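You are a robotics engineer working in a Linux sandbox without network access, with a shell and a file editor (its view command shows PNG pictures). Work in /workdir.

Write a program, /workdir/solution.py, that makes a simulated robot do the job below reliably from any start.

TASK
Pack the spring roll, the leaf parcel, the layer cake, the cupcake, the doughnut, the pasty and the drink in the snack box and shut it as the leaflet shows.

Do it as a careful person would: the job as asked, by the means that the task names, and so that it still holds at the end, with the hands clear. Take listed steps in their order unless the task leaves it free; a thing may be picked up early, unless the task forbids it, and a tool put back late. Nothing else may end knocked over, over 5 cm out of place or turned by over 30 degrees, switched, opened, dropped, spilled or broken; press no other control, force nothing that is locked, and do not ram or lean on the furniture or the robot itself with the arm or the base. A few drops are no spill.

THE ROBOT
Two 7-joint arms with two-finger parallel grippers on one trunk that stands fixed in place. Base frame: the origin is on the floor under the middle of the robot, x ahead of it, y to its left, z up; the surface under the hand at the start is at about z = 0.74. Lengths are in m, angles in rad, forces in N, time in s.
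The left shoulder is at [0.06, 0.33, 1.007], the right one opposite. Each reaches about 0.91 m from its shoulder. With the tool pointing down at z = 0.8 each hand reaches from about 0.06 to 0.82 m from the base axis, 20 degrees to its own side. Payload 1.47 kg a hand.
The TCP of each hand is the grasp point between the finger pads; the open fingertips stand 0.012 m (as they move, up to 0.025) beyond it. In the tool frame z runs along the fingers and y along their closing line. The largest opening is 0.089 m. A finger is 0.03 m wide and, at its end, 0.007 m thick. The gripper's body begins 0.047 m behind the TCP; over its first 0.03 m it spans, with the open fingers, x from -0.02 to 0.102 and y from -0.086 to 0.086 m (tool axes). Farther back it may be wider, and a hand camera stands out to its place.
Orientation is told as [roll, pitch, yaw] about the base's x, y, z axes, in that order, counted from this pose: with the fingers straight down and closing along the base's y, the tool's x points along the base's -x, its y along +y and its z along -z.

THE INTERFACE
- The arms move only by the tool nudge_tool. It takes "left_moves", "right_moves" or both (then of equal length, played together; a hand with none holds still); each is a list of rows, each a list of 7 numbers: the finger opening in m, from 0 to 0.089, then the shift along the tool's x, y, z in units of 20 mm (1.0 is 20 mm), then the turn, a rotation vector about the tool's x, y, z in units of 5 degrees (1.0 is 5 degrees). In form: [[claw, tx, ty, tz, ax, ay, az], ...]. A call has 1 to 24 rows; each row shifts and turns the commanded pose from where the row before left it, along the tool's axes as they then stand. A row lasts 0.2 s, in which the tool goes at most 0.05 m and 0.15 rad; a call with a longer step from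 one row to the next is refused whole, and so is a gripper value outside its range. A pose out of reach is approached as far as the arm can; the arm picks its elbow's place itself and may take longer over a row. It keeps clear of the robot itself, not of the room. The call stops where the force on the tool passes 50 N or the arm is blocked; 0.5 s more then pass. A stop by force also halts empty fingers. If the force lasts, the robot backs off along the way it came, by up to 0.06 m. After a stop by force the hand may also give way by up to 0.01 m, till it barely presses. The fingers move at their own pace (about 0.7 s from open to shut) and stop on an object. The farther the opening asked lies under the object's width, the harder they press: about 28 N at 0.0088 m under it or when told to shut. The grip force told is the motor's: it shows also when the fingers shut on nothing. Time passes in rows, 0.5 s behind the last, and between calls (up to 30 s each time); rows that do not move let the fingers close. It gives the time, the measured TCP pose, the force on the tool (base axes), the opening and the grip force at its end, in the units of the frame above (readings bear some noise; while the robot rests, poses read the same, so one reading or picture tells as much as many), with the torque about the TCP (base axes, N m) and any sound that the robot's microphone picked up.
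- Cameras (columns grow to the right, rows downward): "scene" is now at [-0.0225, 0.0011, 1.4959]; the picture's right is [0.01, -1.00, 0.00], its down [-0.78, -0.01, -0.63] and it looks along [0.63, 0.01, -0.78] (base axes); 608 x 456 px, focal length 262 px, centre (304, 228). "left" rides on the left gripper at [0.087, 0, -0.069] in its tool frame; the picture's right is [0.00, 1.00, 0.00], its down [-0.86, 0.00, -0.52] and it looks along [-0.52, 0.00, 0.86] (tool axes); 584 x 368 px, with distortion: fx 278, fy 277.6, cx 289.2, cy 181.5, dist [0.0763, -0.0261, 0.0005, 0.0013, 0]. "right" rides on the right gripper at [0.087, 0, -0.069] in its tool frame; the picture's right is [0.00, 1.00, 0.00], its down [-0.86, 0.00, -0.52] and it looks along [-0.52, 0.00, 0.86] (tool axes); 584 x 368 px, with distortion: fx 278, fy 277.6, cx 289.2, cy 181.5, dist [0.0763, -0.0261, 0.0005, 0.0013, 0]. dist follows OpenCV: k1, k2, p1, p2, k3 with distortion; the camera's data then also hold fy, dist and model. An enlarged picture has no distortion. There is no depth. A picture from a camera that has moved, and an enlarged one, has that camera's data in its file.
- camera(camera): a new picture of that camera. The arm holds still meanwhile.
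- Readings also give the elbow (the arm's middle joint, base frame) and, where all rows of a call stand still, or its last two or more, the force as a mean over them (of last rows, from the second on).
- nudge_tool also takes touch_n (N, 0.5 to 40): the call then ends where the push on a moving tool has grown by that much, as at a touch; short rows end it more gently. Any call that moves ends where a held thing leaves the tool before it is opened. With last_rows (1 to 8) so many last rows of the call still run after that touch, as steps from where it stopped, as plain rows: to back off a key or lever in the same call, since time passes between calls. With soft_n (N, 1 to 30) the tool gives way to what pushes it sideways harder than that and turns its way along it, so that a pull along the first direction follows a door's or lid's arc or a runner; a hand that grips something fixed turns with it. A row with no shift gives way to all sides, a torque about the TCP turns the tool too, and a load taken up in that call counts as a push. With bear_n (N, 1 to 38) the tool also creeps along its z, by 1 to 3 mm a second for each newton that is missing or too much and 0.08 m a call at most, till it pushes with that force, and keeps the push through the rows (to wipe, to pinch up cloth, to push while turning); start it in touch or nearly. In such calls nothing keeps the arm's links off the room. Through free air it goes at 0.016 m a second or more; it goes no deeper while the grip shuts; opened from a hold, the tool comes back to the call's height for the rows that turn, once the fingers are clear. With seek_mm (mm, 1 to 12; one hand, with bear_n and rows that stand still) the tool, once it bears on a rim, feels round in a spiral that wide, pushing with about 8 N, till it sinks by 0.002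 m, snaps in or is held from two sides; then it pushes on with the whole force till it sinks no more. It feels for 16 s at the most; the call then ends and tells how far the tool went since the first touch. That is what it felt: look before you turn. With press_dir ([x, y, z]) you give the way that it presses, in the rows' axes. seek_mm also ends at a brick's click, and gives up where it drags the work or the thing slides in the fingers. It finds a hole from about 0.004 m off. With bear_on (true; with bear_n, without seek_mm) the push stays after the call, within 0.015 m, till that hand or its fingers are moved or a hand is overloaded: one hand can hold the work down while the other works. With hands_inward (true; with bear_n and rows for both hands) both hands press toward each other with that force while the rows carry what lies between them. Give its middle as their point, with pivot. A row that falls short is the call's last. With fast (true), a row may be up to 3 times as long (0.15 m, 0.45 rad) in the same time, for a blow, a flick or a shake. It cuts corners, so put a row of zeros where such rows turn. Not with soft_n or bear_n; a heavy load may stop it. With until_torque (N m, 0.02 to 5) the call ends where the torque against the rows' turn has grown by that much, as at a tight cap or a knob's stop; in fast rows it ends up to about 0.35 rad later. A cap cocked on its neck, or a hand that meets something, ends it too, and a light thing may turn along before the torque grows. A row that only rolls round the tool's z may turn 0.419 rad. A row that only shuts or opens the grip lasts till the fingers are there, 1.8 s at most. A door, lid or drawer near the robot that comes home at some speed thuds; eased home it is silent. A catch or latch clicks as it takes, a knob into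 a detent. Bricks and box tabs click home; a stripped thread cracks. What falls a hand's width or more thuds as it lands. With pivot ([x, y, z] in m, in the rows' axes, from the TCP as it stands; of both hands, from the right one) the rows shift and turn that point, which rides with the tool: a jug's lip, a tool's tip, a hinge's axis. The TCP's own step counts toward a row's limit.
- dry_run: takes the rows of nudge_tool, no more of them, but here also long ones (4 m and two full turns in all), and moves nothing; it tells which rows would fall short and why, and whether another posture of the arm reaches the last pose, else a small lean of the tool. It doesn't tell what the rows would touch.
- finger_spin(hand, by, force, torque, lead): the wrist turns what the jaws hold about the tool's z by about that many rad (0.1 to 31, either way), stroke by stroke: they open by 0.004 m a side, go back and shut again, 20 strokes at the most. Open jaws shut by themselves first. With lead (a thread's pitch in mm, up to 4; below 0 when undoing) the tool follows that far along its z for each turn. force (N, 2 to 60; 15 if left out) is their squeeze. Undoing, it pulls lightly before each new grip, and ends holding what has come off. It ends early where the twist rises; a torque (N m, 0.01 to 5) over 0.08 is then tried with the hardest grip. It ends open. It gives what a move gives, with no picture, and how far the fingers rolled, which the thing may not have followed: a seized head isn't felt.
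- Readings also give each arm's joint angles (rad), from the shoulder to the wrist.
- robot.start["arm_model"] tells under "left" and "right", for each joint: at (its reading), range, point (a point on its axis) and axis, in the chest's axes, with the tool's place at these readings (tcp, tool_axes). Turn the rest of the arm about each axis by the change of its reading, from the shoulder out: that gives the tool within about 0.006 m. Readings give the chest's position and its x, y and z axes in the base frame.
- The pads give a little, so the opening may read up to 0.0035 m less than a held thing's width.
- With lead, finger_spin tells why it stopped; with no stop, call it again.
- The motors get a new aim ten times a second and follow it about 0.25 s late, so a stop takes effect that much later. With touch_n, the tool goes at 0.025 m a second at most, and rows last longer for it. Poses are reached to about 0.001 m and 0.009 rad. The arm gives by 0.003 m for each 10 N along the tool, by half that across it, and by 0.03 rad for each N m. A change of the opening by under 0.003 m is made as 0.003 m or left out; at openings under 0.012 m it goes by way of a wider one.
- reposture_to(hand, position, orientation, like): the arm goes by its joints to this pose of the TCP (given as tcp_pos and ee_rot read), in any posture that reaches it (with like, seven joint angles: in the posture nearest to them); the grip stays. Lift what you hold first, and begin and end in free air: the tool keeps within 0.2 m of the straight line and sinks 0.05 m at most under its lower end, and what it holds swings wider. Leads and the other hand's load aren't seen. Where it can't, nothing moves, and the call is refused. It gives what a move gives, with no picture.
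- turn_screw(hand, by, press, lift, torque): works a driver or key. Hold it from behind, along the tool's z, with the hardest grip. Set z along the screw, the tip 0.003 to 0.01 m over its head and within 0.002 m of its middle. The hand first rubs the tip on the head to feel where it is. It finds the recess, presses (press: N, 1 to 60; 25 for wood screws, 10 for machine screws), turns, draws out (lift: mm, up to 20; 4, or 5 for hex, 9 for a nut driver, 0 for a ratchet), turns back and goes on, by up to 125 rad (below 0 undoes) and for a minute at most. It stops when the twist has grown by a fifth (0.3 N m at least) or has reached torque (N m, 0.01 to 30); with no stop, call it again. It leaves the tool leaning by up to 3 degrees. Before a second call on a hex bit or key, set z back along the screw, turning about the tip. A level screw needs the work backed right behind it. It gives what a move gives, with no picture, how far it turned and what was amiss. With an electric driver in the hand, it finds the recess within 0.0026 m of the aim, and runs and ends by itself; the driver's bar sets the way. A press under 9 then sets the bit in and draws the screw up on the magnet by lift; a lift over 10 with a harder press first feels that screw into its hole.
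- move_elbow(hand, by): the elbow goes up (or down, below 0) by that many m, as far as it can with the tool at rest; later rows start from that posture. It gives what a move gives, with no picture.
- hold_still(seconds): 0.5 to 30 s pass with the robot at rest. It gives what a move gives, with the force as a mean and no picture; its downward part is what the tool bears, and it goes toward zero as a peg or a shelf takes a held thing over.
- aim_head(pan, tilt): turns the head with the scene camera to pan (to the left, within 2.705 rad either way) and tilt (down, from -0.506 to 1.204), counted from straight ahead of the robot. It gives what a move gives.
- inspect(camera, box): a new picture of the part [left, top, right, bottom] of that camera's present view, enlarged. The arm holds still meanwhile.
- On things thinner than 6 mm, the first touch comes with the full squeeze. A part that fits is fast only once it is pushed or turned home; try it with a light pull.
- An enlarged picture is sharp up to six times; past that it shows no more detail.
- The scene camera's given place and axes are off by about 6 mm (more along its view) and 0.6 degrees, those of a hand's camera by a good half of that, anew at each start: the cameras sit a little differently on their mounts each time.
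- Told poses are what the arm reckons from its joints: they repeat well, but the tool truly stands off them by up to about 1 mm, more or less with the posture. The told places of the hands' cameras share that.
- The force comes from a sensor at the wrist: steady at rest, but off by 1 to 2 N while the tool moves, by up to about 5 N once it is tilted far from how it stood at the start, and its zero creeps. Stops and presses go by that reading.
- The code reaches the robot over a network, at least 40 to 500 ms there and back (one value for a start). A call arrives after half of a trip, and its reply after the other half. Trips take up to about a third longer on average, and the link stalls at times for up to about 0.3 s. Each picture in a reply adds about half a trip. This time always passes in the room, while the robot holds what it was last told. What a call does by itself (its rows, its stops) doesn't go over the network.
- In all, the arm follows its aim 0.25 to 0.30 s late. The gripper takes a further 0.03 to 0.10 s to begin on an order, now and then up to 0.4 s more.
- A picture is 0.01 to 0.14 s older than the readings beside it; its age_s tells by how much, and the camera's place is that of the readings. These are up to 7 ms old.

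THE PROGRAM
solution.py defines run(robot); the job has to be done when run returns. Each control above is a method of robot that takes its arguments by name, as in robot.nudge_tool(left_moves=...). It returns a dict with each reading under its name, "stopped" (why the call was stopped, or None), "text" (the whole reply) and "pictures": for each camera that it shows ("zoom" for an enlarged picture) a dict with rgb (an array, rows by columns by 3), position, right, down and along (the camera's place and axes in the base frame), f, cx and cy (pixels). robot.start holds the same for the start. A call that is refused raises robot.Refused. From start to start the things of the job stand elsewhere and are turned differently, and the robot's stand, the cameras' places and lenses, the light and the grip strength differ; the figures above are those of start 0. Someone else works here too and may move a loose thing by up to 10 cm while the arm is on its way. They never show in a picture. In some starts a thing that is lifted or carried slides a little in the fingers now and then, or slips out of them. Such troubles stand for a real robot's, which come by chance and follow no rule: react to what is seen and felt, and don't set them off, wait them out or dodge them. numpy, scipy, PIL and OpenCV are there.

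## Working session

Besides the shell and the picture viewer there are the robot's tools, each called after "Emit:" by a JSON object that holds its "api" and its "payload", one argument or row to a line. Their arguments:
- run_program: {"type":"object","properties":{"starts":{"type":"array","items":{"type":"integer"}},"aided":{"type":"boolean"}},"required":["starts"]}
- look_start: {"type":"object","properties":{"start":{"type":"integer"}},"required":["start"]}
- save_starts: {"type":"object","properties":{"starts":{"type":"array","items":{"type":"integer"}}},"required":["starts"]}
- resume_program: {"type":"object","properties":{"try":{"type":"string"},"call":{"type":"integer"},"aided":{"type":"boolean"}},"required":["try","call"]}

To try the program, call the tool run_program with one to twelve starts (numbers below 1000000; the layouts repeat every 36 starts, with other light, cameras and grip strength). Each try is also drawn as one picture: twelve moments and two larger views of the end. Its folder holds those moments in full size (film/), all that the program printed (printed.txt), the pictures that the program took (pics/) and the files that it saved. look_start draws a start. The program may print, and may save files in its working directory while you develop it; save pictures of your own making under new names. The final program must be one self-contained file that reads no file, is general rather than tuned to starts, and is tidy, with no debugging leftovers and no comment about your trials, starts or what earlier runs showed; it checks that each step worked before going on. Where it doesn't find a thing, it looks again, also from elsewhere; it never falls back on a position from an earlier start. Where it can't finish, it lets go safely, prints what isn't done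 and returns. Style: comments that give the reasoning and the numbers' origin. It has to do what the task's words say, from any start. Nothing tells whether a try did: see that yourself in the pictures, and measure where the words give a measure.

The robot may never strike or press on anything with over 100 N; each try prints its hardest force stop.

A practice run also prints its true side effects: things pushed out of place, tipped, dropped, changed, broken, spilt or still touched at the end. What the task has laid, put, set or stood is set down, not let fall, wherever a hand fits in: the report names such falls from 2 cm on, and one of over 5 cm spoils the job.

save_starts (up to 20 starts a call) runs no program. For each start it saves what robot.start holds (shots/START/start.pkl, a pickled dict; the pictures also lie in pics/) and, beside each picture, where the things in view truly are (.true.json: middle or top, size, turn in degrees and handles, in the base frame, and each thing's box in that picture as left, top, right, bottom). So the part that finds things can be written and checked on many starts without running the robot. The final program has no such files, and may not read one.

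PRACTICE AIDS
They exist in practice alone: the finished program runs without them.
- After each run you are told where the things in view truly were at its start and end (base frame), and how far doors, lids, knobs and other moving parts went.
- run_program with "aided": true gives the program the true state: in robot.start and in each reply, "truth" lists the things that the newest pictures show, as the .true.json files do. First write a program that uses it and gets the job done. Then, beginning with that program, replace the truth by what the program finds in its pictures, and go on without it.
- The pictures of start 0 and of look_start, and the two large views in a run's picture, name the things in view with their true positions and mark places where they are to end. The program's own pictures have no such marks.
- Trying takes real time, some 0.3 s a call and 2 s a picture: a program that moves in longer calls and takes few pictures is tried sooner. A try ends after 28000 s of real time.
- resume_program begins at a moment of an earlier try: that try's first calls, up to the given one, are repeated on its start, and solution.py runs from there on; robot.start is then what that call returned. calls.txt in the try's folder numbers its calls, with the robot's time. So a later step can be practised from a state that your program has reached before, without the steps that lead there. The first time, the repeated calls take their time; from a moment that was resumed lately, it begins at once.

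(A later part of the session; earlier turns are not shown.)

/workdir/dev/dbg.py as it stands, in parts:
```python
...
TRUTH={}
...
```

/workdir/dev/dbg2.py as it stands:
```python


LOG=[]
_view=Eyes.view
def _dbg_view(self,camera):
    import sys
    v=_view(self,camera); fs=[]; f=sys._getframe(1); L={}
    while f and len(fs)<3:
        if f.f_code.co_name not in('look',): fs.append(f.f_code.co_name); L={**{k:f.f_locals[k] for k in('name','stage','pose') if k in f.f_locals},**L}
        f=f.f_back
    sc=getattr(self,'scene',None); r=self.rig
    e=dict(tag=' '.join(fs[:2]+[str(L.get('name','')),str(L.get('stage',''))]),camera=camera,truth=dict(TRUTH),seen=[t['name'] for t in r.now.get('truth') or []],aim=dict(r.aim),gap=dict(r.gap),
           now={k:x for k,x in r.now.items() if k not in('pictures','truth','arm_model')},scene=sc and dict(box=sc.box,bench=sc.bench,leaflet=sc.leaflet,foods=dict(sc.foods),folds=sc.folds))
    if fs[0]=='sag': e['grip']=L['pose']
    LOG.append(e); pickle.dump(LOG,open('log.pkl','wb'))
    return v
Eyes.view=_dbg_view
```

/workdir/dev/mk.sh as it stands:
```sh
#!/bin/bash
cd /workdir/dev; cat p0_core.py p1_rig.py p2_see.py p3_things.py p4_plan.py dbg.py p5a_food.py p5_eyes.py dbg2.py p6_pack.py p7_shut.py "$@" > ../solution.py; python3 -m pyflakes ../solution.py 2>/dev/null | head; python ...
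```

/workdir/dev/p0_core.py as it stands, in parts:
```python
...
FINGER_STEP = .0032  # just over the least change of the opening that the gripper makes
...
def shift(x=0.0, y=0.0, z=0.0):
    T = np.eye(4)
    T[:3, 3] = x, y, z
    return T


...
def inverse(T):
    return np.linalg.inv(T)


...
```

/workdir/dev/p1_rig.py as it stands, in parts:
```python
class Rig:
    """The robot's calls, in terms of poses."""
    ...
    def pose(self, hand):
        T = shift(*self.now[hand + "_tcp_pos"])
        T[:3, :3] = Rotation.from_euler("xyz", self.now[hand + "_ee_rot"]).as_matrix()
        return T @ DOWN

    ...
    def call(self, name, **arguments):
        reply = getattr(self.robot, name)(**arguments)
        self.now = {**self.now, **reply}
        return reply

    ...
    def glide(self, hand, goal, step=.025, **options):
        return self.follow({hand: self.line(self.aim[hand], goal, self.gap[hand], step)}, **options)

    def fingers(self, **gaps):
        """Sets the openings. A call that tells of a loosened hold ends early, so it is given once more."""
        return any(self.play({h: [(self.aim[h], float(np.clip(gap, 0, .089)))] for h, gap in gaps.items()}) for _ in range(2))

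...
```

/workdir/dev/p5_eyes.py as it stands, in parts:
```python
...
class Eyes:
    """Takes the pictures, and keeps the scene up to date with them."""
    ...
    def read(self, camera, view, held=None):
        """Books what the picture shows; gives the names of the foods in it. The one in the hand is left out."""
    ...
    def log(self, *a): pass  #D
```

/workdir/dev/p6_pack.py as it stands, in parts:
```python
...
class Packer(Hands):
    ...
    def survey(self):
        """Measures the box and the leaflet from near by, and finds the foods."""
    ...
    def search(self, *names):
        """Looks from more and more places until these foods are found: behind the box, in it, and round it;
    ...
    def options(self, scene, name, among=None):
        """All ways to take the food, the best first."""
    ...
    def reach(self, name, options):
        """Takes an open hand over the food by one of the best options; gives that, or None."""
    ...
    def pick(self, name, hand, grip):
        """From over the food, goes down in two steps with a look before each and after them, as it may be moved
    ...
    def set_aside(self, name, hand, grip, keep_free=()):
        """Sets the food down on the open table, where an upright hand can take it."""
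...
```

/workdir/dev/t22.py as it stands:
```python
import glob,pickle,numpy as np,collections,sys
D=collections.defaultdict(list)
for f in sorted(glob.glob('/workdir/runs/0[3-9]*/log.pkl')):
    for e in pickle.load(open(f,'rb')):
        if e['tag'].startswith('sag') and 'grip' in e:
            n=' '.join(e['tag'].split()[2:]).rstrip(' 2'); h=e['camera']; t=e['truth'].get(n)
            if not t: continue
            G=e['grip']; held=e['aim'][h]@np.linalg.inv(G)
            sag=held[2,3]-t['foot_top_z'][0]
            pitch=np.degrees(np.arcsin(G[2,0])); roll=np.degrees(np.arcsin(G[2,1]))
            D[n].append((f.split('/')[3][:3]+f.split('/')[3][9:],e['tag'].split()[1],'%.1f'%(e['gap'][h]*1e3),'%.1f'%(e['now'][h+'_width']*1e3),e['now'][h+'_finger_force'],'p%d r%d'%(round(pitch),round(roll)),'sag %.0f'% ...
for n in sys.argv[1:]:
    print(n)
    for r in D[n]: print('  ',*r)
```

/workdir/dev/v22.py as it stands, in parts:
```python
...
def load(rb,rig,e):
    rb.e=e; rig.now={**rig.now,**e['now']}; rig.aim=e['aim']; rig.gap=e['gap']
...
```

```bash
cd /workdir/dev; for f in e18.py e19.py e20.py e21.py; do echo "# $f"; cat $f; done; ls ../runs | tr '\n' ' '; python3 t22.py "spring roll" | tail -42 | cut -c1-80
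```

```text
# e18.py

def W(rig,tag,h='right',n=2):
    r=[rig.now[h+'_finger_force']]+[rig.call('hold_still',seconds=.5)[h+'_finger_force'] for _ in range(n)]
    print(tag,'w %.1f'%(rig.now[h+'_width']*1e3),r,'F',rig.now[h+'_force'])
def run(robot):
    rig=Rig(robot); h='right'; low0=rig.aim[h]
    for dz,gap in ((-.002,.0291),(0,.0278),(-.004,.0291)):
        print('--',dz,gap)
        rig.fingers(right=.045); low=shift(z=dz)@low0; rig.glide(h,low,.005,touch_n=3); low=rig.aim[h]; print('z',low[2,3])
        for g in (gap+.0064,gap+.0032,gap):
            rig.fingers(right=g)
        W(rig,'gap %.1f'%(g*1e3))
        rig.call('inspect',camera=h,box=[200,150,380,330])
        for z in (.002,.005,.012):
            rig.glide(h,shift(z=z)@low,.015); W(rig,'up %.0f'%(z*1e3),n=1); rig.call('camera',camera=h); t=TRUTH['leaf parcel']; print('    ',t['centre'],t['yaw'],t['tilt'])
        rig.glide(h,low,.005)
# e19.py

def W(rig,h='right',n=2):
    r=[rig.call('hold_still',seconds=.5)[h+'_finger_force'] for _ in range(n)]
    return 'w %.1f f %.1f/%.1f'%(rig.now[h+'_width']*1e3,rig.f0,np.mean(r))
def run(robot):
    rig=Rig(robot); h='right'; N='leaf parcel'
    def food():
        rig.call('camera',camera=h); t=TRUTH[N]; P=shift(*t['centre'][:2],TABLE)@turn(z=t['yaw']*DEG)
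        return P,t
    def close(gap):
        for g in (gap+.0064,gap+.0032,gap): rig.fingers(right=g)
        rig.f0=rig.now['right_finger_force']
    G=list(grips(FOODS[N]))
    def grip(P,roll,pitch):
        c=[g for g in G if g.width<.04 and not g.skew and abs(np.degrees(np.arcsin(g.pose[2,0]))-pitch)<2 and abs(np.degrees(np.arcsin(g.pose[2,1]))-roll)<2]
        return min((P@g.pose for g in c),key=lambda T:np.abs(T-rig.aim[h]).sum())
    for roll,pitch,gaps in ((0,0,(.0298,.0291,.0284,.0277)),(10,0,(.0291,.028)),(-10,0,(.0291,)),(18,0,(.0291,.028)),(0,0,(.0291,))):
        for gap in gaps:
            rig.fingers(right=.05); P,t=food(); low=grip(P,roll,pitch); rig.glide(h,low,.01); close(gap); s=W(rig)
            rig.glide(h,shift(z=.012)@low,.015); rig.f0=rig.now['right_finger_force']; s+=' | up '+W(rig); P,t=food()
            print('roll',roll,'gap %.1f'%(gap*1e3),s,'z',t['centre'][2],'tilt',t['tilt'])
            rig.glide(h,low,.005)
    rig.fingers(right=.05); rig.glide(h,shift(z=.05)@low)
# e20.py

def kind(g,name):
    p,r=np.degrees(np.arcsin(g.pose[2,:2])); return int(g.width>FOODS[name].width),abs(round(p/10)*10),abs(round(r)),abs(round(g.skew/DEG))
_sag=Eyes.sag
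def _s(self,hand,name,pose):
    r=_sag(self,hand,name,pose); t=TRUTH[name]; held=self.rig.aim[hand]@inverse(pose)
    print('      sag',r,'true %.0f'%((held[2,3]-t['foot_top_z'][0])*1e3),'tilt',t['tilt'],'gap %.1f w %.1f'%(self.rig.gap[hand]*1e3,self.rig.now[hand+'_width']*1e3),self.rig.now[hand+'_finger_force']); return r
Eyes.sag=_s
_sq=Packer.squeeze
def _q(self,hand,name,grip):
    r=_sq(self,hand,name,grip); print('      squeezed',r,'gap %.1f w %.1f'%(self.rig.gap[hand]*1e3,self.rig.now[hand+'_width']*1e3),self.rig.now[hand+'_finger_force']); return r
Packer.squeeze=_q
TESTS=[('leaf parcel',(1,20,0,0)),('leaf parcel',(1,30,0,0)),('leaf parcel',(0,20,0,35)),('layer cake',(1,30,0,0)),('layer cake',(0,0,10,0)),('layer cake',(0,0,18,0)),
       ('pasty',(0,0,18,0)),('pasty',(0,10,10,0)),('pasty',(1,20,0,0)),('spring roll',(0,0,10,0)),('spring roll',(0,0,18,0)),('spring roll',(1,20,0,0))]
def run(robot):
    rig=Rig(robot); eyes=Eyes(rig); sc=eyes.scene; P=Packer(rig,eyes); P.survey()
    for name,k in TESTS:
        P.search(name)
        among=[(h,g) for h in HANDS for g in grips(FOODS[name]) if kind(g,name)==k]
        for _ in range(2):
            o=P.reach(name,P.options(sc,name,among)); print(name,k,o and o.hand)
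            if not o: break
            g=P.pick(name,o.hand,o.grip)
            if g: P.set_aside(name,o.hand,g); break
# e21.py

def run(robot):
    rig,eyes=resumed(robot,STATE); sc=eyes.scene; P=Packer(rig,eyes); name='spring roll'; h='right'; food=FOODS[name]
    def show(tag):
        eyes.look(h); t=TRUTH[name]; b=TRUTH['snack box']; print(tag,'rel',((np.array(t['centre'])-b['centre'])*1e3).round(),t['yaw'],t['tilt'],'box',b['centre'],'seen',(sc.in_box(name)[:2,3]*1e3).round())
    rig.fingers(right=0.0); show('start')
    for move,press,lean in (((.01,0),.001,0),((.008,0),.002,0),((0,.008),.002,0),((-.01,0),.003,0),((.01,0),.002,15)):
        T=sc.foods[name][:3,3]
        tools=[shift(*T+[0,0,food.height+.002*(lean>0)*2])@turn(y=-lean*DEG)@turn(z=y*DEG)@DOWN@shift(z=-tip_depth(0)) for y in (0,90,180,270)]
        ways=np.array([[shift(z=.06)@t,t,shift(*move)@t] for t in tools])
        b=P.go(h,ways,hand_balls(0),sc.slabs(name)); t=tools[b]
        rig.glide(h,shift(z=.008)@t); f0=np.array(rig.call('hold_still',seconds=.5)['right_force'])
        rig.glide(h,shift(z=-press)@t,.003); f1=np.array(rig.call('hold_still',seconds=.5)['right_force'])
        rig.glide(h,shift(*move)@rig.aim[h],.004); f2=np.array(rig.call('hold_still',seconds=.5)['right_force'])
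        rig.glide(h,shift(z=.06)@rig.aim[h]); show('%s press %s lean %s yaw %d F %s %s'%(move,press,lean,b*90,(f1-f0).round(1),(f2-f0).round(1)))
003_start0 004_start0 005_start0 006_start0 007_start0 008_start0 009_start13 010_start3 011_start13 012_start13 013_start13 014_start13 015_start13 016_start0 016_start1 017_start13 018_start13 019_start13 020_start13 021_start1 021_start13 022_start1 023_start1 024_start13 025_start13 026_start13 027_start13 028_start13 029_start13 030_start0 030_start1 030_start28 030_start9 031_start9 032_start9 033_start9 034_start10 034_start9 035_start9 036_start36 036_start37 036_start38 036_start39 036_start40 036_start46 037_start36 037_start37 037_start41 037_start42 037_start43 037_start44 038_start43 039_start43 040_start43 041_start43 042_start43 043_start43 044_start47 044_start48 044_start49 044_start50 044_start51 044_start52 045_start47 046_start47 047_start48 048_start13 048_start9 049_start52 050_start52 051_start52 052_start47 052_start53 052_start54 052_start55 052_start56 052_start57 053_start54 053_start58 053_start59 053_start60 053_start61 053_start62 054_start63 054_start64 054_start65 054_start66 054_start67 054_start68 054_start69 054_start70 054_start71 055_start71 056_start61 056_start66 057_start65 058_start64 059_start60 059_start72 059_start73 059_start74 059_start75 059_start76 059_start77 059_start78 060_start72 061_start72    05463 pick 28.5 29.2 1.1 p-30 r9 sag 6 tilt 8
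   05463 put 28.5 29.2 2.2 p-30 r9 sag 7 tilt 8
   05463 pick 28.5 28.8 1.9 p0 r0 sag 0 tilt 0
   05463 put 28.5 28.8 1.8 p0 r0 sag 0 tilt 0
   05464 pick 28.5 28.9 0.4 p-10 r0 sag -0 tilt 0
   05464 put 28.5 29.3 0.7 p-10 r0 sag 0 tilt 0
   05465 pick 28.5 27.6 3.1 p0 r0 sag 0 tilt 0
   05465 put 28.5 27.6 3.1 p0 r0 sag 3 tilt 0
   05466 pick 28.5 28.9 2.1 p0 r0 sag 1 tilt 0
   05466 put 28.5 28.9 2.1 p0 r0 sag 1 tilt 0
   05467 pick 28.5 28.1 2.5 p0 r0 sag 0 tilt 0
   05467 put 28.5 28.1 2.6 p0 r0 sag 1 tilt 0
   05468 pick 28.5 28.8 1.5 p0 r0 sag 0 tilt 0
   05468 put 28.5 28.8 1.8 p0 r0 sag 0 tilt 0
   05469 pick 28.5 28.7 1.4 p0 r0 sag 0 tilt 0
   05469 put 28.5 28.7 1.8 p0 r0 sag 0 tilt 0
   05470 pick 28.5 28.4 2.6 p0 r0 sag 1 tilt 0
   05470 put 28.5 28.4 3.3 p0 r0 sag 2 tilt 0
   05471 pick 28.5 28.9 1.1 p-30 r0 sag 0 tilt 0
   05471 put 28.5 28.9 0.5 p-30 r0 sag 0 tilt 0
   05471 pick 28.5 29.3 0.8 p0 r0 sag -0 tilt 0
   05471 put 28.5 29.3 0.6 p0 r0 sag 3 tilt 1
   05960 pick 28.5 28.8 1.7 p0 r0 sag 0 tilt 0
   05960 put 28.5 28.8 2.1 p0 r0 sag 0 tilt 0
   05972 pick 28.5 28.7 1.6 p-10 r0 sag 0 tilt 0
   05972 put 28.5 28.4 0.1 p-10 r0 sag 97 tilt 178
   05972 pick 27.6 27.5 1.0 p0 r0 sag 1 tilt 180
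   05972 put 27.6 27.5 0.7 p0 r0 sag 1 tilt 180
   05973 pick 28.5 28.8 2.4 p0 r0 sag 0 tilt 0
   05973 put 28.5 28.8 1.9 p0 r0 sag 0 tilt 0
   05974 pick 28.5 28.8 2.0 p0 r0 sag 0 tilt 0
   05974 put 28.5 28.8 2.4 p0 r0 sag 1 tilt 0
   05975 pick 28.5 28.9 1.7 p0 r0 sag 0 tilt 0
   05975 put 28.5 28.9 2.1 p0 r0 sag 5 tilt 0
   05976 pick 28.5 29.1 0.5 p0 r0 sag 1 tilt 0
   05976 put 28.5 29.1 0.9 p0 r0 sag 1 tilt 0
   05977 pick 28.5 28.8 1.8 p0 r0 sag -0 tilt 0
   05977 put 28.5 28.8 2.3 p0 r0 sag 2 tilt 0
   05978 pick 28.5 27.9 3.1 p-10 r0 sag 0 tilt 0
   05978 put 28.5 27.9 2.4 p-10 r0 sag 1 tilt 0
   06072 put 28.5 28.4 0.1 p-10 r0 sag 99 tilt 90
   06172 put 28.5 28.4 0.2 p-10 r0 sag 99 tilt 90
```

```bash
cd /workdir/dev; cat > e28.py <<'E'

def run(robot):
    rig=Rig(robot); eyes=Eyes(rig); sc=eyes.scene; P=Packer(rig,eyes); P.survey()
    N=2 if sc.box[1,3]<-.02 else 1
    _sq=Packer.squeeze
    def _q(self,hand,name,grip):
        r=_sq(self,hand,name,grip); s=''
        for k in range(N+1):
            if k: rig.fingers(**{hand:rig.gap[hand]-FINGER_STEP})
            f0=rig.now[hand+'_finger_force']; F=[rig.call('hold_still',seconds=.5)[hand+'_finger_force'] for _ in range(5)]
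            s+=' | %.1f/%.1f %s %s'%(rig.gap[hand]*1e3,rig.now[hand+'_width']*1e3,f0,F)
        print(name,s); return r
    Packer.squeeze=_q
    for name in ('spring roll','layer cake','cupcake','doughnut'):
        for _ in range(3):
            P.search(name); o=P.reach(name,P.options(sc,name))
            if not o: break
            g=P.pick(name,o.hand,o.grip)
            if g: P.set_aside(name,o.hand,g); print('  ',TRUTH[name]['size'],TRUTH[name]['tilt']); break
E
./mk.sh e28.py
```

```text
(no output)
```

Emit:
{"api": "run_program", "payload": {
  "starts": [78,74],
  "aided": true
}}

```text
start 78: the program ran to its end; ended at 226 s after 160 calls; force stops 0; side effects: snack roll broken; picture: runs/062_start78/film.png
truly, at the start (base frame, m): spring roll middle [0.509, -0.152, 0.753], turned -135.0 degrees; snack box inside top [0.559, 0.01, 0.742], turned -90.0 degrees; leaf parcel middle [0.725, -0.123, 0.752], turned 3.0 degrees; layer cake middle [0.61, -0.267, 0.752], turned 2.0 degrees; cupcake middle [0.558, 0.192, 0.759], turned -110.0 degrees; doughnut middle [0.392, 0.039, 0.751], turned -113.0 degrees; pasty middle [0.391, 0.156, 0.75], turned 132.0 degrees; snack box middle [0.555, 0.01, 0.741], turned -90.0 degrees; snack box tuck flap middle [0.629, 0.01, 0.988], turned to 0.0 degrees (shut 90.0, open 0.0); snack box right lid wing middle [0.629, -0.114, 0.886], turned to 0.0 degrees (shut 90.0, open 0.0); snack box left lid wing middle [0.628, 0.135, 0.886], turned to 0.0 degrees (shut 90.0, open 0.0); snack box right wall top middle [0.555, -0.094, 0.811], turned to 90.0 degrees (shut 90.0, open 0.0); snack box left wall top middle [0.555, 0.114, 0.811], turned to 90.0 degrees (shut 90.0, open 0.0); snack box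 lid middle [0.629, 0.01, 0.883], turned to 0.0 degrees (shut 90.0, open 0.0); snack box right outer wall middle [0.555, -0.096, 0.776], turned to 89.6 degrees (shut 90.0, open 0.0); snack box right inner wall middle [0.555, -0.091, 0.776], turned to 90.0 degrees (shut 90.0, open 0.0)
truly, at the end (base frame, m): spring roll middle [0.369, -0.102, 0.753], turned -120.0 degrees; snack box inside top [0.559, 0.01, 0.742], turned -90.0 degrees; layer cake middle [0.47, -0.201, 0.752], turned 0.0 degrees; cupcake middle [0.471, 0.25, 0.759], turned -124.0 degrees; doughnut middle [0.37, 0.049, 0.751], turned -113.0 degrees; pasty middle [0.391, 0.156, 0.75], turned 132.0 degrees; snack box middle [0.555, 0.01, 0.741], turned -90.0 degrees; snack box front wall middle [0.481, 0.01, 0.776], turned to 90.0 degrees (shut 90.0, open 0.0); snack box left front ear middle [0.515, 0.114, 0.774], turned to 89.6 degrees (shut 90.0, open 0.0); snack box left wall top middle [0.555, 0.114, 0.811], turned to 90.0 degrees (shut 90.0, open 0.0); snack box left inner wall middle [0.555, 0.111, 0.776], turned to 90.0 degrees (shut 90.0, open 0.0); snack box left outer wall middle [0.555, 0.116, 0.776], turned to 89.6 degrees (shut 90.0, open 0.0); snack box right wall top middle [0.555, -0.094, 0.811], turned to 90.0 degrees (shut 90.0, open 0.0); snack box right inner wall middle [0.555, -0.091, 0.776], turned to 90.0 degrees (shut 90.0, open 0.0); snack box right outer wall middle [0.555, -0.096, 0.776], turned to 89.6 degrees (shut 90.0, open 0.0); snack box lid middle [0.629, 0.01, 0.883], turned to 0.0 degrees (shut 90.0, open 0.0)
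truly, parts that move: snack box tuck flap turns from 90 (shut) to 0 (open) degrees: 0 at the start, 0 to 0 on the way, 0 at the end; snack box right lid wing turns from 90 (shut) to 0 (open) degrees: 0 at the start, 0 to 0 on the way, 0 at the end; snack box left lid wing turns from 90 (shut) to 0 (open) degrees: 0 at the start, 0 to 0 on the way, 0 at the end; snack box right wall top turns from 90 (shut) to 0 (open) degrees: 90 at the start, 90 to 90 on the way, 90 at the end; snack box left wall top turns from 90 (shut) to 0 (open) degrees: 90 at the start, 90 to 90 on the way, 90 at the end; snack box lid turns from 90 (shut) to 0 (open) degrees: 0 at the start, 0 to 0 on the way, 0 at the end; snack box right outer wall turns from 90 (shut) to 0 (open) degrees: 89.6 at the start, 89.6 to 89.6 on the way, 89.6 at the end; snack box right inner wall turns from 90 (shut) to 0 (open) degrees: 90 at the start, 90 to 90 on the way, 90 at the end
leaflet [ 0.208 -0.381] 0.5 0.33
spring roll  | 28.5/27.9 2.7 [2.9, 3.3, 2.4, 2.8, 2.9] | 25.3/25.7 0.8 [0.9, 1.6, 0.8, 1.2, 1.3]
   [0.078, 0.032, 0.026] 0
layer cake  | 28.0/27.3 1.6 [1.6, 1.9, 1.6, 1.5, 2.1] | 24.8/25.7 3.4 [3.3, 3.7, 3.3, 3.5, 3.8]
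   [0.056, 0.03, 0.024] 0
cupcake  | 43.0/42.8 1.8 [1.8, 2.0, 1.3, 1.8, 1.7] | 39.8/40.3 3.6 [2.9, 3.8, 3.0, 3.7, 3.9]
   [0.048, 0.048, 0.038] 0
doughnut  | 48.5/49.3 1.8 [1.6, 1.2, 1.4, 1.9, 1.6] | 45.3/45.9 3.9 [4.0, 3.9, 4.1, 3.8, 4.1]
   [0.054, 0.054, 0.021] 0

start 74: the program ran to its end; ended at 284 s after 185 calls; force stops 0; side effects: none; picture: runs/062_start74/film.png
truly, at the start (base frame, m): spring roll middle [0.519, -0.293, 0.753], turned -30.0 degrees; snack box inside top [0.559, -0.09, 0.742], turned -90.0 degrees; leaf parcel middle [0.426, -0.07, 0.752], turned -166.0 degrees; layer cake middle [0.631, -0.401, 0.752], turned -159.0 degrees; cupcake middle [0.339, -0.131, 0.759], turned -97.0 degrees; doughnut middle [0.717, 0.032, 0.751], turned -19.0 degrees; pasty middle [0.7, -0.186, 0.75], turned -94.0 degrees; drink middle [0.481, 0.101, 0.76], turned 152.0 degrees; snack box middle [0.555, -0.09, 0.741], turned -90.0 degrees; snack box left lid wing middle [0.628, 0.035, 0.886], turned to 0.0 degrees (shut 90.0, open 0.0); snack box left wall top middle [0.555, 0.014, 0.811], turned to 90.0 degrees (shut 90.0, open 0.0); snack box right lid wing middle [0.629, -0.214, 0.886], turned to 0.0 degrees (shut 90.0, open 0.0); snack box tuck flap middle [0.629, -0.09, 0.988], turned to 0.0 degrees (shut 90.0, open 0.0); snack box left front ear middle [0.515, 0.014, 0.774], turned to 89.6 degrees (shut 90.0, open 0.0); snack box right wall top middle [0.555, -0.194, 0.811], turned to 90.0 degrees (shut 90.0, open 0.0); snack box left outer wall middle [0.555, 0.016, 0.776], turned to 89.6 degrees (shut 90.0, open 0.0)
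truly, at the end (base frame, m): spring roll middle [0.32, 0.0, 0.753], turned -30.0 degrees; snack box inside top [0.559, -0.09, 0.742], turned -90.0 degrees; leaf parcel middle [0.426, -0.07, 0.752], turned -166.0 degrees; layer cake middle [0.37, -0.25, 0.752], turned -90.0 degrees; cupcake middle [0.32, -0.15, 0.759], turned -112.0 degrees; doughnut middle [0.37, 0.15, 0.751], turned -96.0 degrees; pasty middle [0.7, -0.186, 0.75], turned -94.0 degrees; drink middle [0.481, 0.101, 0.76], turned 152.0 degrees; snack box middle [0.555, -0.09, 0.741], turned -90.0 degrees; snack box left wall top middle [0.555, 0.014, 0.811], turned to 90.0 degrees (shut 90.0, open 0.0); snack box left lid wing middle [0.628, 0.035, 0.886], turned to 0.0 degrees (shut 90.0, open 0.0); snack box front wall middle [0.482, -0.09, 0.776], turned to 90.0 degrees (shut 90.0, open 0.0); short teal divider middle [0.485, 0.405, 0.768], turned -90.0 degrees; long white divider middle [0.525, 0.405, 0.768], turned -90.0 degrees; divider rack middle [0.525, 0.405, 0.75], turned -90.0 degrees; snack box right wall top middle [0.555, -0.194, 0.811], turned to 90.0 degrees (shut 90.0, open 0.0)
truly, parts that move: snack box left lid wing turns from 90 (shut) to 0 (open) degrees: 0 at the start, 0 to 0 on the way, 0 at the end; snack box left wall top turns from 90 (shut) to 0 (open) degrees: 90 at the start, 90 to 90 on the way, 90 at the end; snack box right lid wing turns from 90 (shut) to 0 (open) degrees: 0 at the start, 0 to 0 on the way, 0 at the end; snack box tuck flap turns from 90 (shut) to 0 (open) degrees: 0 at the start, 0 to 0 on the way, 0 at the end; snack box left front ear turns from 90 (shut) to 0 (open) degrees: 89.6 at the start, 89.6 to 89.6 on the way, 89.6 at the end; snack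 box right wall top turns from 90 (shut) to 0 (open) degrees: 90 at the start, 90 to 90 on the way, 90 at the end; snack box left outer wall turns from 90 (shut) to 0 (open) degrees: 89.6 at the start, 89.6 to 89.6 on the way, 89.6 at the end; snack box right front ear turns from 90 (shut) to 0 (open) degrees: 89.6 at the start, 89.6 to 89.6 on the way, 89.6 at the end
leaflet [ 0.208 -0.344] -1.2 0.44
spring roll  | 28.5/28.8 2.2 [1.6, 1.9, 2.7, 1.6, 2.2] | 25.3/27.2 4.2 [4.2, 3.9, 4.0, 3.5, 3.6] | 22.1/25.0 7.1 [7.6, 7.2, 7.5, 6.7, 6.7]
   [0.078, 0.032, 0.026] 0
layer cake  | 28.0/27.5 1.8 [1.9, 1.8, 1.2, 1.9, 1.9] | 24.8/25.9 3.2 [3.2, 2.9, 3.1, 3.9, 2.7] | 21.6/24.3 6.3 [6.7, 6.9, 7.0, 6.7, 6.5]
   [0.056, 0.03, 0.024] 0
cupcake  | 43.0/43.2 2.1 [1.9, 2.0, 2.2, 1.6, 1.6] | 39.8/41.3 3.6 [3.5, 3.3, 3.3, 3.1, 3.0] | 36.6/39.0 5.7 [6.1, 6.2, 6.2, 6.2, 6.3]
   [0.048, 0.048, 0.038] 0
doughnut  | 48.5/49.3 0.9 [2.3, 1.3, 1.4, 1.9, 1.2] | 45.3/46.7 2.9 [3.2, 3.3, 3.0, 3.2, 3.4] | 42.1/44.8 6.1 [5.6, 5.3, 5.6, 5.4, 5.7]
   sag 0.008 over -0.006
   [0.054, 0.054, 0.021] 0
```

```bash
cd /workdir/dev; cat > e29.py <<'E'

def run(robot):
    rig=Rig(robot); h='right'; rig.gap[h]=.0285
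    for _ in range(3):
        print([rig.call('hold_still',seconds=.5)[h+'_finger_force'] for _ in range(5)],rig.now[h+'_width'])
        rig.call('camera',camera=h); t=TRUTH['spring roll']; print(t['tilt'],(inverse(rig.pose(h))@np.r_[t['centre'],1])[:3].round(4))
    rig.glide(h,shift(z=-.028)@rig.aim[h],.005); rig.fingers(right=.045); rig.glide(h,shift(z=.05)@rig.aim[h])
E
./mk.sh e29.py
```

```text
(no output)
```

Emit:
{"api": "resume_program", "payload": {
  "try": "059_start72",
  "call": 55,
  "aided": true
}}

```text
start 72: the program ran to its end; ended at 127 s after 21 calls; force stops 0; side effects: snack roll broken; picture: runs/063_start72/film.png
truly, at the start (base frame, m): snack box inside top [0.559, 0.01, 0.742], turned -90.0 degrees; leaf parcel middle [0.616, -0.289, 0.752], turned 133.0 degrees; layer cake middle [0.405, 0.012, 0.752], turned -6.0 degrees; cupcake middle [0.68, 0.166, 0.759], turned 106.0 degrees; doughnut middle [0.412, 0.246, 0.751], turned 123.0 degrees; pasty middle [0.771, 0.176, 0.75], turned -172.0 degrees; drink middle [0.583, 0.369, 0.76], turned -113.0 degrees; snack box middle [0.555, 0.01, 0.741], turned -90.0 degrees; snack box right lid wing middle [0.629, -0.115, 0.886], turned to 0.0 degrees (shut 90.0, open 0.0); snack box right wall top middle [0.555, -0.094, 0.811], turned to 90.0 degrees (shut 90.0, open 0.0); snack box tuck flap middle [0.629, 0.01, 0.988], turned to 0.0 degrees (shut 90.0, open 0.0); snack box right front ear middle [0.515, -0.094, 0.774], turned to 89.6 degrees (shut 90.0, open 0.0); snack box right outer wall middle [0.555, -0.096, 0.776], turned to 89.6 degrees (shut 90.0, open 0.0); snack box right inner wall middle [0.555, -0.091, 0.776], turned to 90.0 degrees (shut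 90.0, open 0.0); snack box lid middle [0.629, 0.01, 0.883], turned to 0.0 degrees (shut 90.0, open 0.0); snack box left lid wing middle [0.629, 0.135, 0.886], turned to 0.0 degrees (shut 90.0, open 0.0)
truly, at the end (base frame, m): spring roll middle [0.767, -0.047, 0.753], turned -1.0 degrees; snack box inside top [0.481, 0.088, 0.742], turned -90.0 degrees; leaf parcel middle [0.616, -0.289, 0.752], turned 133.0 degrees; layer cake middle [0.385, -0.056, 0.752], turned -20.0 degrees; doughnut middle [0.412, 0.246, 0.751], turned 123.0 degrees; drink middle [0.583, 0.369, 0.76], turned -113.0 degrees; snack box middle [0.477, 0.088, 0.741], turned -90.0 degrees; snack box right lid wing middle [0.55, -0.037, 0.886], turned to 0.0 degrees (shut 90.0, open 0.0); snack box back wall middle [0.55, 0.087, 0.776], turned to 90.0 degrees (shut 90.0, open 0.0); snack box lid middle [0.55, 0.087, 0.883], turned to 0.0 degrees (shut 90.0, open 0.0); snack box right wall top middle [0.476, -0.016, 0.811], turned to 90.2 degrees (shut 90.0, open 0.0); snack box left lid wing middle [0.551, 0.212, 0.886], turned to -0.0 degrees (shut 90.0, open 0.0); snack box right inner wall middle [0.476, -0.014, 0.776], turned to 90.2 degrees (shut 90.0, open 0.0); snack box left wall top middle [0.477, 0.191, 0.811], turned to 90.0 degrees (shut 90.0, open 0.0); snack box tuck flap middle [0.55, 0.087, 0.988], turned to 0.0 degrees (shut 90.0, open 0.0); snack box left front ear middle [0.437, 0.191, 0.774], turned to 89.6 degrees (shut 90.0, open 0.0)
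truly, parts that move: snack box right lid wing turns from 90 (shut) to 0 (open) degrees: 0 at the start, 0 to 0 on the way, 0 at the end; snack box right wall top turns from 90 (shut) to 0 (open) degrees: 90 at the start, 90 to 90.2 on the way, 90.2 at the end; snack box tuck flap turns from 90 (shut) to 0 (open) degrees: 0 at the start, 0 to 0 on the way, 0 at the end; snack box right front ear turns from 90 (shut) to 0 (open) degrees: 89.6 at the start, 89.6 to 89.6 on the way, 89.6 at the end; snack box right outer wall turns from 90 (shut) to 0 (open) degrees: 89.6 at the start, 89.6 to 89.6 on the way, 89.6 at the end; snack box right inner wall turns from 90 (shut) to 0 (open) degrees: 90 at the start, 90 to 90.2 on the way, 90.2 at the end; snack box lid turns from 90 (shut) to 0 (open) degrees: 0 at the start, 0 to 0 on the way, 0 at the end; snack box left lid wing turns from 90 (shut) to 0 (open) degrees: 0 at the start, 0 to 0 on the way, -0 at the end
[0.8, 1.3, 1.4, 0.7, 1.2] 0.0287
0 [-0.0094  0.0001  0.0255]
[0.8, 1.3, 0.5, 0.6, 1.2] 0.0287
0 [-0.0094  0.0001  0.0255]
[0.6, 1.6, 0.8, 1.2, 0.7] 0.0287
0 [-0.0094  0.0002  0.0255]
```

```bash
cd /workdir/dev; cat > t25.py <<'E'
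import glob,pickle,numpy as np,collections,sys
D=collections.defaultdict(list)
for f in sorted(glob.glob('/workdir/runs/05[2-49]*/log.pkl')):
    L=pickle.load(open(f,'rb')); C=[l.split() for l in open(f.replace('log.pkl','calls.txt'))]; T=np.array([float(c[1]) for c in C]); N=[c[3] for c in C]
    for i,e in enumerate(L):
        if e['tag'].startswith('sag pick'):
            n=' '.join(e['tag'].split()[2:]).rstrip(' 2'); h=e['camera']; a=np.searchsorted(T,L[i-1]['now']['t']+.06); b=np.searchsorted(T,e['now']['t']-.06)
            s=' '.join(N[k][0]+'%.1f'%(T[k]-T[k-1]) for k in range(a+1,b) if N[k][0]=='n' or N[k-1][0]=='n')
            D[n].append('%s %s %.1f/%.1f f%.1f,%.1f | %s'%(f.split('/')[3][9:],h[0],e['gap'][h]*1e3,e['now'][h+'_width']*1e3,e['now'][h+'_finger_force'],L[i+1]['now'][h+'_finger_force'],s))
for n in sys.argv[1:]:
    print(n); print('\n'.join(D[n]))
E
python3 t25.py "spring roll"
```

```text
spring roll
47 r 28.5/28.8 f0.5,1.4 | n1.8 n0.9 n1.6 n0.9 h1.2
53 r 28.5/28.8 f2.2,2.2 | n2.2 n1.5 n1.1 h1.2
53 r 28.5/29.6 f4.5,2.3 | n1.9 n0.9 n1.1 h1.3
54 r 28.5/27.9 f2.2,2.6 | n1.9 n1.0 n1.1 h1.1
55 l 28.5/28.8 f2.0,1.5 | n1.7 n1.4 n1.1 h1.2
56 r 28.5/28.8 f2.1,2.2 | n2.0 n1.6 n1.2 h1.3
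57 r 28.5/29.0 f1.6,1.6 | n1.9 n1.6 n1.3 h1.3
54 r 28.5/28.3 f2.6,2.0 | n1.9 n0.9 n1.5 h1.2
58 r 28.5/28.8 f1.3,1.6 | n1.6 n0.8 n1.1 h1.0
59 r 28.5/28.9 f1.7,2.2 | n1.7 n1.3 n1.0 h1.1
60 r 28.5/28.8 f2.1,1.6 | n1.4 n0.8 h1.0
61 r 28.5/28.9 f1.9,1.5 | n1.7 n0.8 n1.1 h1.1
62 r 28.5/28.7 f1.9,2.2 | n2.0 n0.9 n1.4 h1.2
63 l 28.5/29.2 f1.1,2.2 | n2.0 n1.1 n1.1 h1.2 n1.3
63 l 28.5/28.8 f1.9,1.8 | n2.0 n0.8 n1.5 h1.1
64 r 28.5/28.9 f0.4,0.7 | n1.7 n0.8 n1.4 n0.8 h1.0
65 r 28.5/27.6 f3.1,3.1 | n2.1 n0.9 n1.1 h1.2
66 r 28.5/28.9 f2.1,2.1 | n1.9 n1.4 n1.1 h1.1
67 l 28.5/28.1 f2.5,2.6 | n1.8 n0.8 n1.1 h1.1
68 r 28.5/28.8 f1.5,1.8 | n1.8 n1.5 n1.1 h1.3
69 r 28.5/28.7 f1.4,1.8 | n2.0 n1.4 n0.9 h1.2
70 r 28.5/28.4 f2.6,3.3 | n2.0 n1.4 n1.2 h1.1
71 r 28.5/28.9 f1.1,0.5 | n1.9 n1.3 n1.4 n0.8 h1.1
71 r 28.5/29.3 f0.8,0.6 | n1.8 n1.4 n1.4 n0.8 h1.0
60 r 28.5/28.8 f1.7,2.1 | n1.4 n1.0 h1.1
72 r 28.5/28.7 f1.6,0.1 | n2.8 n1.4 n1.4 n0.8 h1.1
72 l 27.6/27.5 f1.0,0.7 | n2.1 n1.4 n1.4 h1.0 n1.1 n0.8 n0.9 h1.0
73 r 28.5/28.8 f2.4,1.9 | n1.9 n1.3 n0.8 h1.1
74 r 28.5/28.8 f2.0,2.4 | n2.1 n0.9 n1.2 h1.2
75 r 28.5/28.9 f1.7,2.1 | n1.9 n1.4 n0.8 h1.2
76 r 28.5/29.1 f0.5,0.9 | n2.6 n1.7 n1.9 n1.2 h1.4
77 r 28.5/28.8 f1.8,2.3 | n2.1 n1.6 n1.2 h1.3
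78 r 28.5/27.9 f3.1,2.4 | n1.3 n1.0 h1.1
```

```bash
cd /workdir/dev; cat > e30.py <<'E'

def step(rig,h,g):
    t=rig.now['t']; r=rig.call('nudge_tool',**{h+'_moves':[[g,0,0,0,0,0,0]]}); rig.gap[h]=g
    return '%.1f>%.1f %.1fs f%.1f%s'%(g*1e3,r[h+'_width']*1e3,r['t']-t,r[h+'_finger_force'],' LEFT' if 'left the tool' in r['text'] else '')
def rest(rig,h,n=3):
    R=[rig.call('hold_still',seconds=.5) for _ in range(n)]
    return 'w%.1f F%.1f'%(R[-1][h+'_width']*1e3,np.mean([r[h+'_finger_force'] for r in R]))
def run(robot):
    rig=Rig(robot); h='right'; low=rig.aim[h]
    rig.glide(h,shift(z=.05)@low)
    for d in (.0032,.0032,.003,.004,.006,.002,.001):
        step(rig,h,.06); print('air',' | '.join(step(rig,h,.06-k*d) for k in range(1,7)))
    print(rig.now['text'])
    step(rig,h,.054); rig.glide(h,low)
    for _ in range(14):
        step(rig,h,.04); print(' | '.join(step(rig,h,g) for g in (.0349,.0317,.0285)),rest(rig,h))
E
./mk.sh e30.py
```

```text
(no output)
```

Emit:
{"api": "resume_program", "payload": {
  "try": "059_start72",
  "call": 46,
  "aided": true
}}

```text
start 72: the program ran to its end; ended at 265 s after 150 calls; force stops 0; side effects: snack roll is still touched; picture: runs/064_start72/film.png
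truly, at the start (base frame, m): snack box inside top [0.559, 0.01, 0.742], turned -90.0 degrees; leaf parcel middle [0.616, -0.289, 0.752], turned 133.0 degrees; layer cake middle [0.405, 0.012, 0.752], turned -6.0 degrees; cupcake middle [0.68, 0.166, 0.759], turned 106.0 degrees; doughnut middle [0.412, 0.246, 0.751], turned 123.0 degrees; pasty middle [0.771, 0.176, 0.75], turned -172.0 degrees; drink middle [0.583, 0.369, 0.76], turned -113.0 degrees; snack box middle [0.555, 0.01, 0.741], turned -90.0 degrees; snack box right lid wing middle [0.629, -0.115, 0.886], turned to 0.0 degrees (shut 90.0, open 0.0); snack box right wall top middle [0.555, -0.094, 0.811], turned to 90.0 degrees (shut 90.0, open 0.0); snack box tuck flap middle [0.629, 0.01, 0.988], turned to 0.0 degrees (shut 90.0, open 0.0); snack box right front ear middle [0.515, -0.094, 0.774], turned to 89.6 degrees (shut 90.0, open 0.0); snack box right outer wall middle [0.555, -0.096, 0.776], turned to 89.6 degrees (shut 90.0, open 0.0); snack box right inner wall middle [0.555, -0.091, 0.776], turned to 90.0 degrees (shut 90.0, open 0.0); snack box lid middle [0.629, 0.01, 0.883], turned to 0.0 degrees (shut 90.0, open 0.0); snack box left lid wing middle [0.629, 0.135, 0.886], turned to 0.0 degrees (shut 90.0, open 0.0)
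truly, at the end (base frame, m): spring roll middle [0.767, -0.047, 0.753], turned -1.0 degrees; snack box inside top [0.481, 0.088, 0.742], turned -90.0 degrees; leaf parcel middle [0.616, -0.289, 0.752], turned 133.0 degrees; layer cake middle [0.385, -0.056, 0.752], turned -20.0 degrees; cupcake middle [0.68, 0.166, 0.759], turned 106.0 degrees; doughnut middle [0.412, 0.246, 0.751], turned 123.0 degrees; pasty middle [0.771, 0.176, 0.75], turned -172.0 degrees; drink middle [0.583, 0.369, 0.76], turned -113.0 degrees; snack box middle [0.477, 0.088, 0.741], turned -90.0 degrees; snack box right lid wing middle [0.55, -0.037, 0.886], turned to 0.0 degrees (shut 90.0, open 0.0); snack box back wall middle [0.55, 0.087, 0.776], turned to 90.0 degrees (shut 90.0, open 0.0); snack box lid middle [0.55, 0.087, 0.883], turned to 0.0 degrees (shut 90.0, open 0.0); snack box right outer wall middle [0.476, -0.018, 0.776], turned to 89.7 degrees (shut 90.0, open 0.0); snack box right inner wall middle [0.476, -0.014, 0.776], turned to 90.2 degrees (shut 90.0, open 0.0); snack box left lid wing middle [0.551, 0.212, 0.886], turned to -0.0 degrees (shut 90.0, open 0.0); snack box right wall top middle [0.476, -0.016, 0.811], turned to 90.2 degrees (shut 90.0, open 0.0)
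truly, parts that move: snack box right lid wing turns from 90 (shut) to 0 (open) degrees: 0 at the start, 0 to 0 on the way, 0 at the end; snack box right wall top turns from 90 (shut) to 0 (open) degrees: 90 at the start, 90 to 90.2 on the way, 90.2 at the end; snack box tuck flap turns from 90 (shut) to 0 (open) degrees: 0 at the start, 0 to 0 on the way, 0 at the end; snack box right front ear turns from 90 (shut) to 0 (open) degrees: 89.6 at the start, 89.6 to 89.7 on the way, 89.6 at the end; snack box right outer wall turns from 90 (shut) to 0 (open) degrees: 89.6 at the start, 89.6 to 89.9 on the way, 89.7 at the end; snack box right inner wall turns from 90 (shut) to 0 (open) degrees: 90 at the start, 90 to 90.2 on the way, 90.2 at the end; snack box lid turns from 90 (shut) to 0 (open) degrees: 0 at the start, 0 to 0 on the way, 0 at the end; snack box left lid wing turns from 90 (shut) to 0 (open) degrees: 0 at the start, 0 to 0 on the way, -0 at the end
1.4s f0.1 | 42.0>41.5 1.4s f0.0
air 56.0>55.7 1.4s f0.0 | 52.0>51.6 1.4s f0.0 | 48.0>47.6 1.4s f0.1 | 44.0>43.5 1.4s f0.0 | 40.0>39.7 1.4s f0.1 | 36.0>35.7 1.4s f0.1
air 54.0>53.6 1.1s f0.1 | 48.0>47.6 1.0s f0.1 | 42.0>41.5 0.9s f0.0 | 36.0>35.7 1.0s f0.1 | 30.0>29.6 1.0s f0.0 | 24.0>23.5 1.1s f0.1
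air 58.0>59.7 0.9s f0.1 | 56.0>55.7 0.8s f0.0 | 54.0>55.7 0.9s f0.0 | 52.0>51.6 0.8s f0.1 | 50.0>51.6 0.8s f0.1 | 48.0>47.6 1.4s f0.1
air 59.0>59.7 0.8s f0.0 | 58.0>59.7 0.9s f0.0 | 57.0>56.3 1.4s f0.0 | 56.0>56.3 0.8s f0.1 | 55.0>56.3 0.9s f0.0 | 54.0>53.6 1.4s f0.1
t: 153.7
left_tcp_pos: [0.3306, 0.3198, 1.0206]
left_ee_rot: [0.002, -0.002, 0.785]
left_force: [0.1, 0.2, -0.1]
left_mean force: [0.13, 0.03, -0.15]
left_ft_torque: [-0.01, -0.01, 0.0]
left_width: 0.0519
left_finger_force: 0.1
left_joint angles: [0.049, -0.73, -0.007, 2.503, -0.007, 1.368, -2.311]
left_elbow: [-0.0958, 0.3379, 1.2599]
right_tcp_pos: [0.7535, -0.0474, 0.8267]
right_ee_rot: [-0.002, -0.173, -0.014]
right_force: [0.6, 0.0, 0.5]
right_mean force: [0.55, -0.12, 0.27]
right_ft_torque: [-0.01, 0.08, 0.02]
right_width: 0.0536
right_finger_force: 0.1
right_joint angles: [0.281, 1.131, 0.312, 0.764, -0.391, 1.131, -2.587]
right_elbow: [0.3309, -0.2351, 1.0869]
right joints allow a turn about the tool's z of: [5.934, -0.524]
chest position: [-0.0002, 0.0001, 1.007]
chest axes: [[1.0, 0.0, 0.0], [0.0, 1.0, 0.0], [0.0, 0.0, 1.0]]
head pan, tilt: [0.23, 0.771]
34.9>34.5 1.1s f0.1 | 31.7>31.9 0.8s f0.5 | 28.5>28.4 1.5s f0.1 LEFT w28.7 F1.1
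34.9>34.8 1.1s f0.1 | 31.7>31.9 0.8s f0.1 | 28.5>29.3 1.4s f1.1 w29.3 F0.7
34.9>35.1 1.1s f0.1 | 31.7>31.3 0.8s f0.0 | 28.5>28.4 1.5s f0.5 w28.4 F0.3
34.9>34.5 1.1s f0.1 | 31.7>31.6 1.4s f0.0 | 28.5>28.7 0.8s f1.5 w28.7 F1.1
34.9>34.8 1.0s f0.1 | 31.7>31.6 1.5s f0.0 | 28.5>29.3 0.8s f0.9 w29.3 F0.8
34.9>35.1 1.0s f0.1 | 31.7>31.3 1.5s f0.1 | 28.5>28.4 1.3s f0.2 w28.4 F0.6
34.9>34.5 0.9s f0.1 | 31.7>31.6 1.4s f0.2 | 28.5>28.7 1.4s f1.4 w28.7 F1.0
34.9>34.8 1.0s f0.1 | 31.7>31.6 1.4s f0.0 | 28.5>29.3 0.8s f0.9 w29.3 F1.0
34.9>35.1 1.1s f0.1 | 31.7>31.3 1.4s f0.2 | 28.5>28.4 1.4s f0.5 w28.4 F0.6
34.9>34.5 1.1s f0.0 | 31.7>31.3 1.4s f0.0 | 28.5>28.7 0.8s f1.0 w28.7 F0.8
34.9>34.8 1.1s f0.1 | 31.7>31.6 1.3s f0.1 | 28.5>29.3 1.5s f1.3 w29.3 F1.2
34.9>35.1 1.1s f0.1 | 31.7>31.9 1.4s f0.0 | 28.5>28.4 0.8s f0.5 w28.4 F0.8
34.9>34.5 1.0s f0.1 | 31.7>31.3 1.5s f0.0 | 28.5>28.7 1.3s f0.7 w28.7 F0.7
34.9>34.8 1.0s f0.1 | 31.7>31.6 1.5s f0.1 | 28.5>29.3 1.4s f1.0 w29.3 F1.2
```

```bash
cd /workdir/dev; python3 - <<'E'
s=open('e30.py').read()
s=s[:s.index('def run')]+'''def run(robot):
    rig=Rig(robot); h='right'
    for g in (.032,.0315,.031,.0305,.030,.030,.0295,.0295,.029,.029,.0285,.0285,.028,.028,.0275,.027,.0265,.026,.025,.024):
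        step(rig,h,.042); step(rig,h,g+.0064); print(' | '.join(step(rig,h,g+k) for k in (.0032,0)),rest(rig,h,5))
    step(rig,h,.05)
'''
open('e31.py','w').write(s)
E
./mk.sh e31.py
```

```text
(no output)
```

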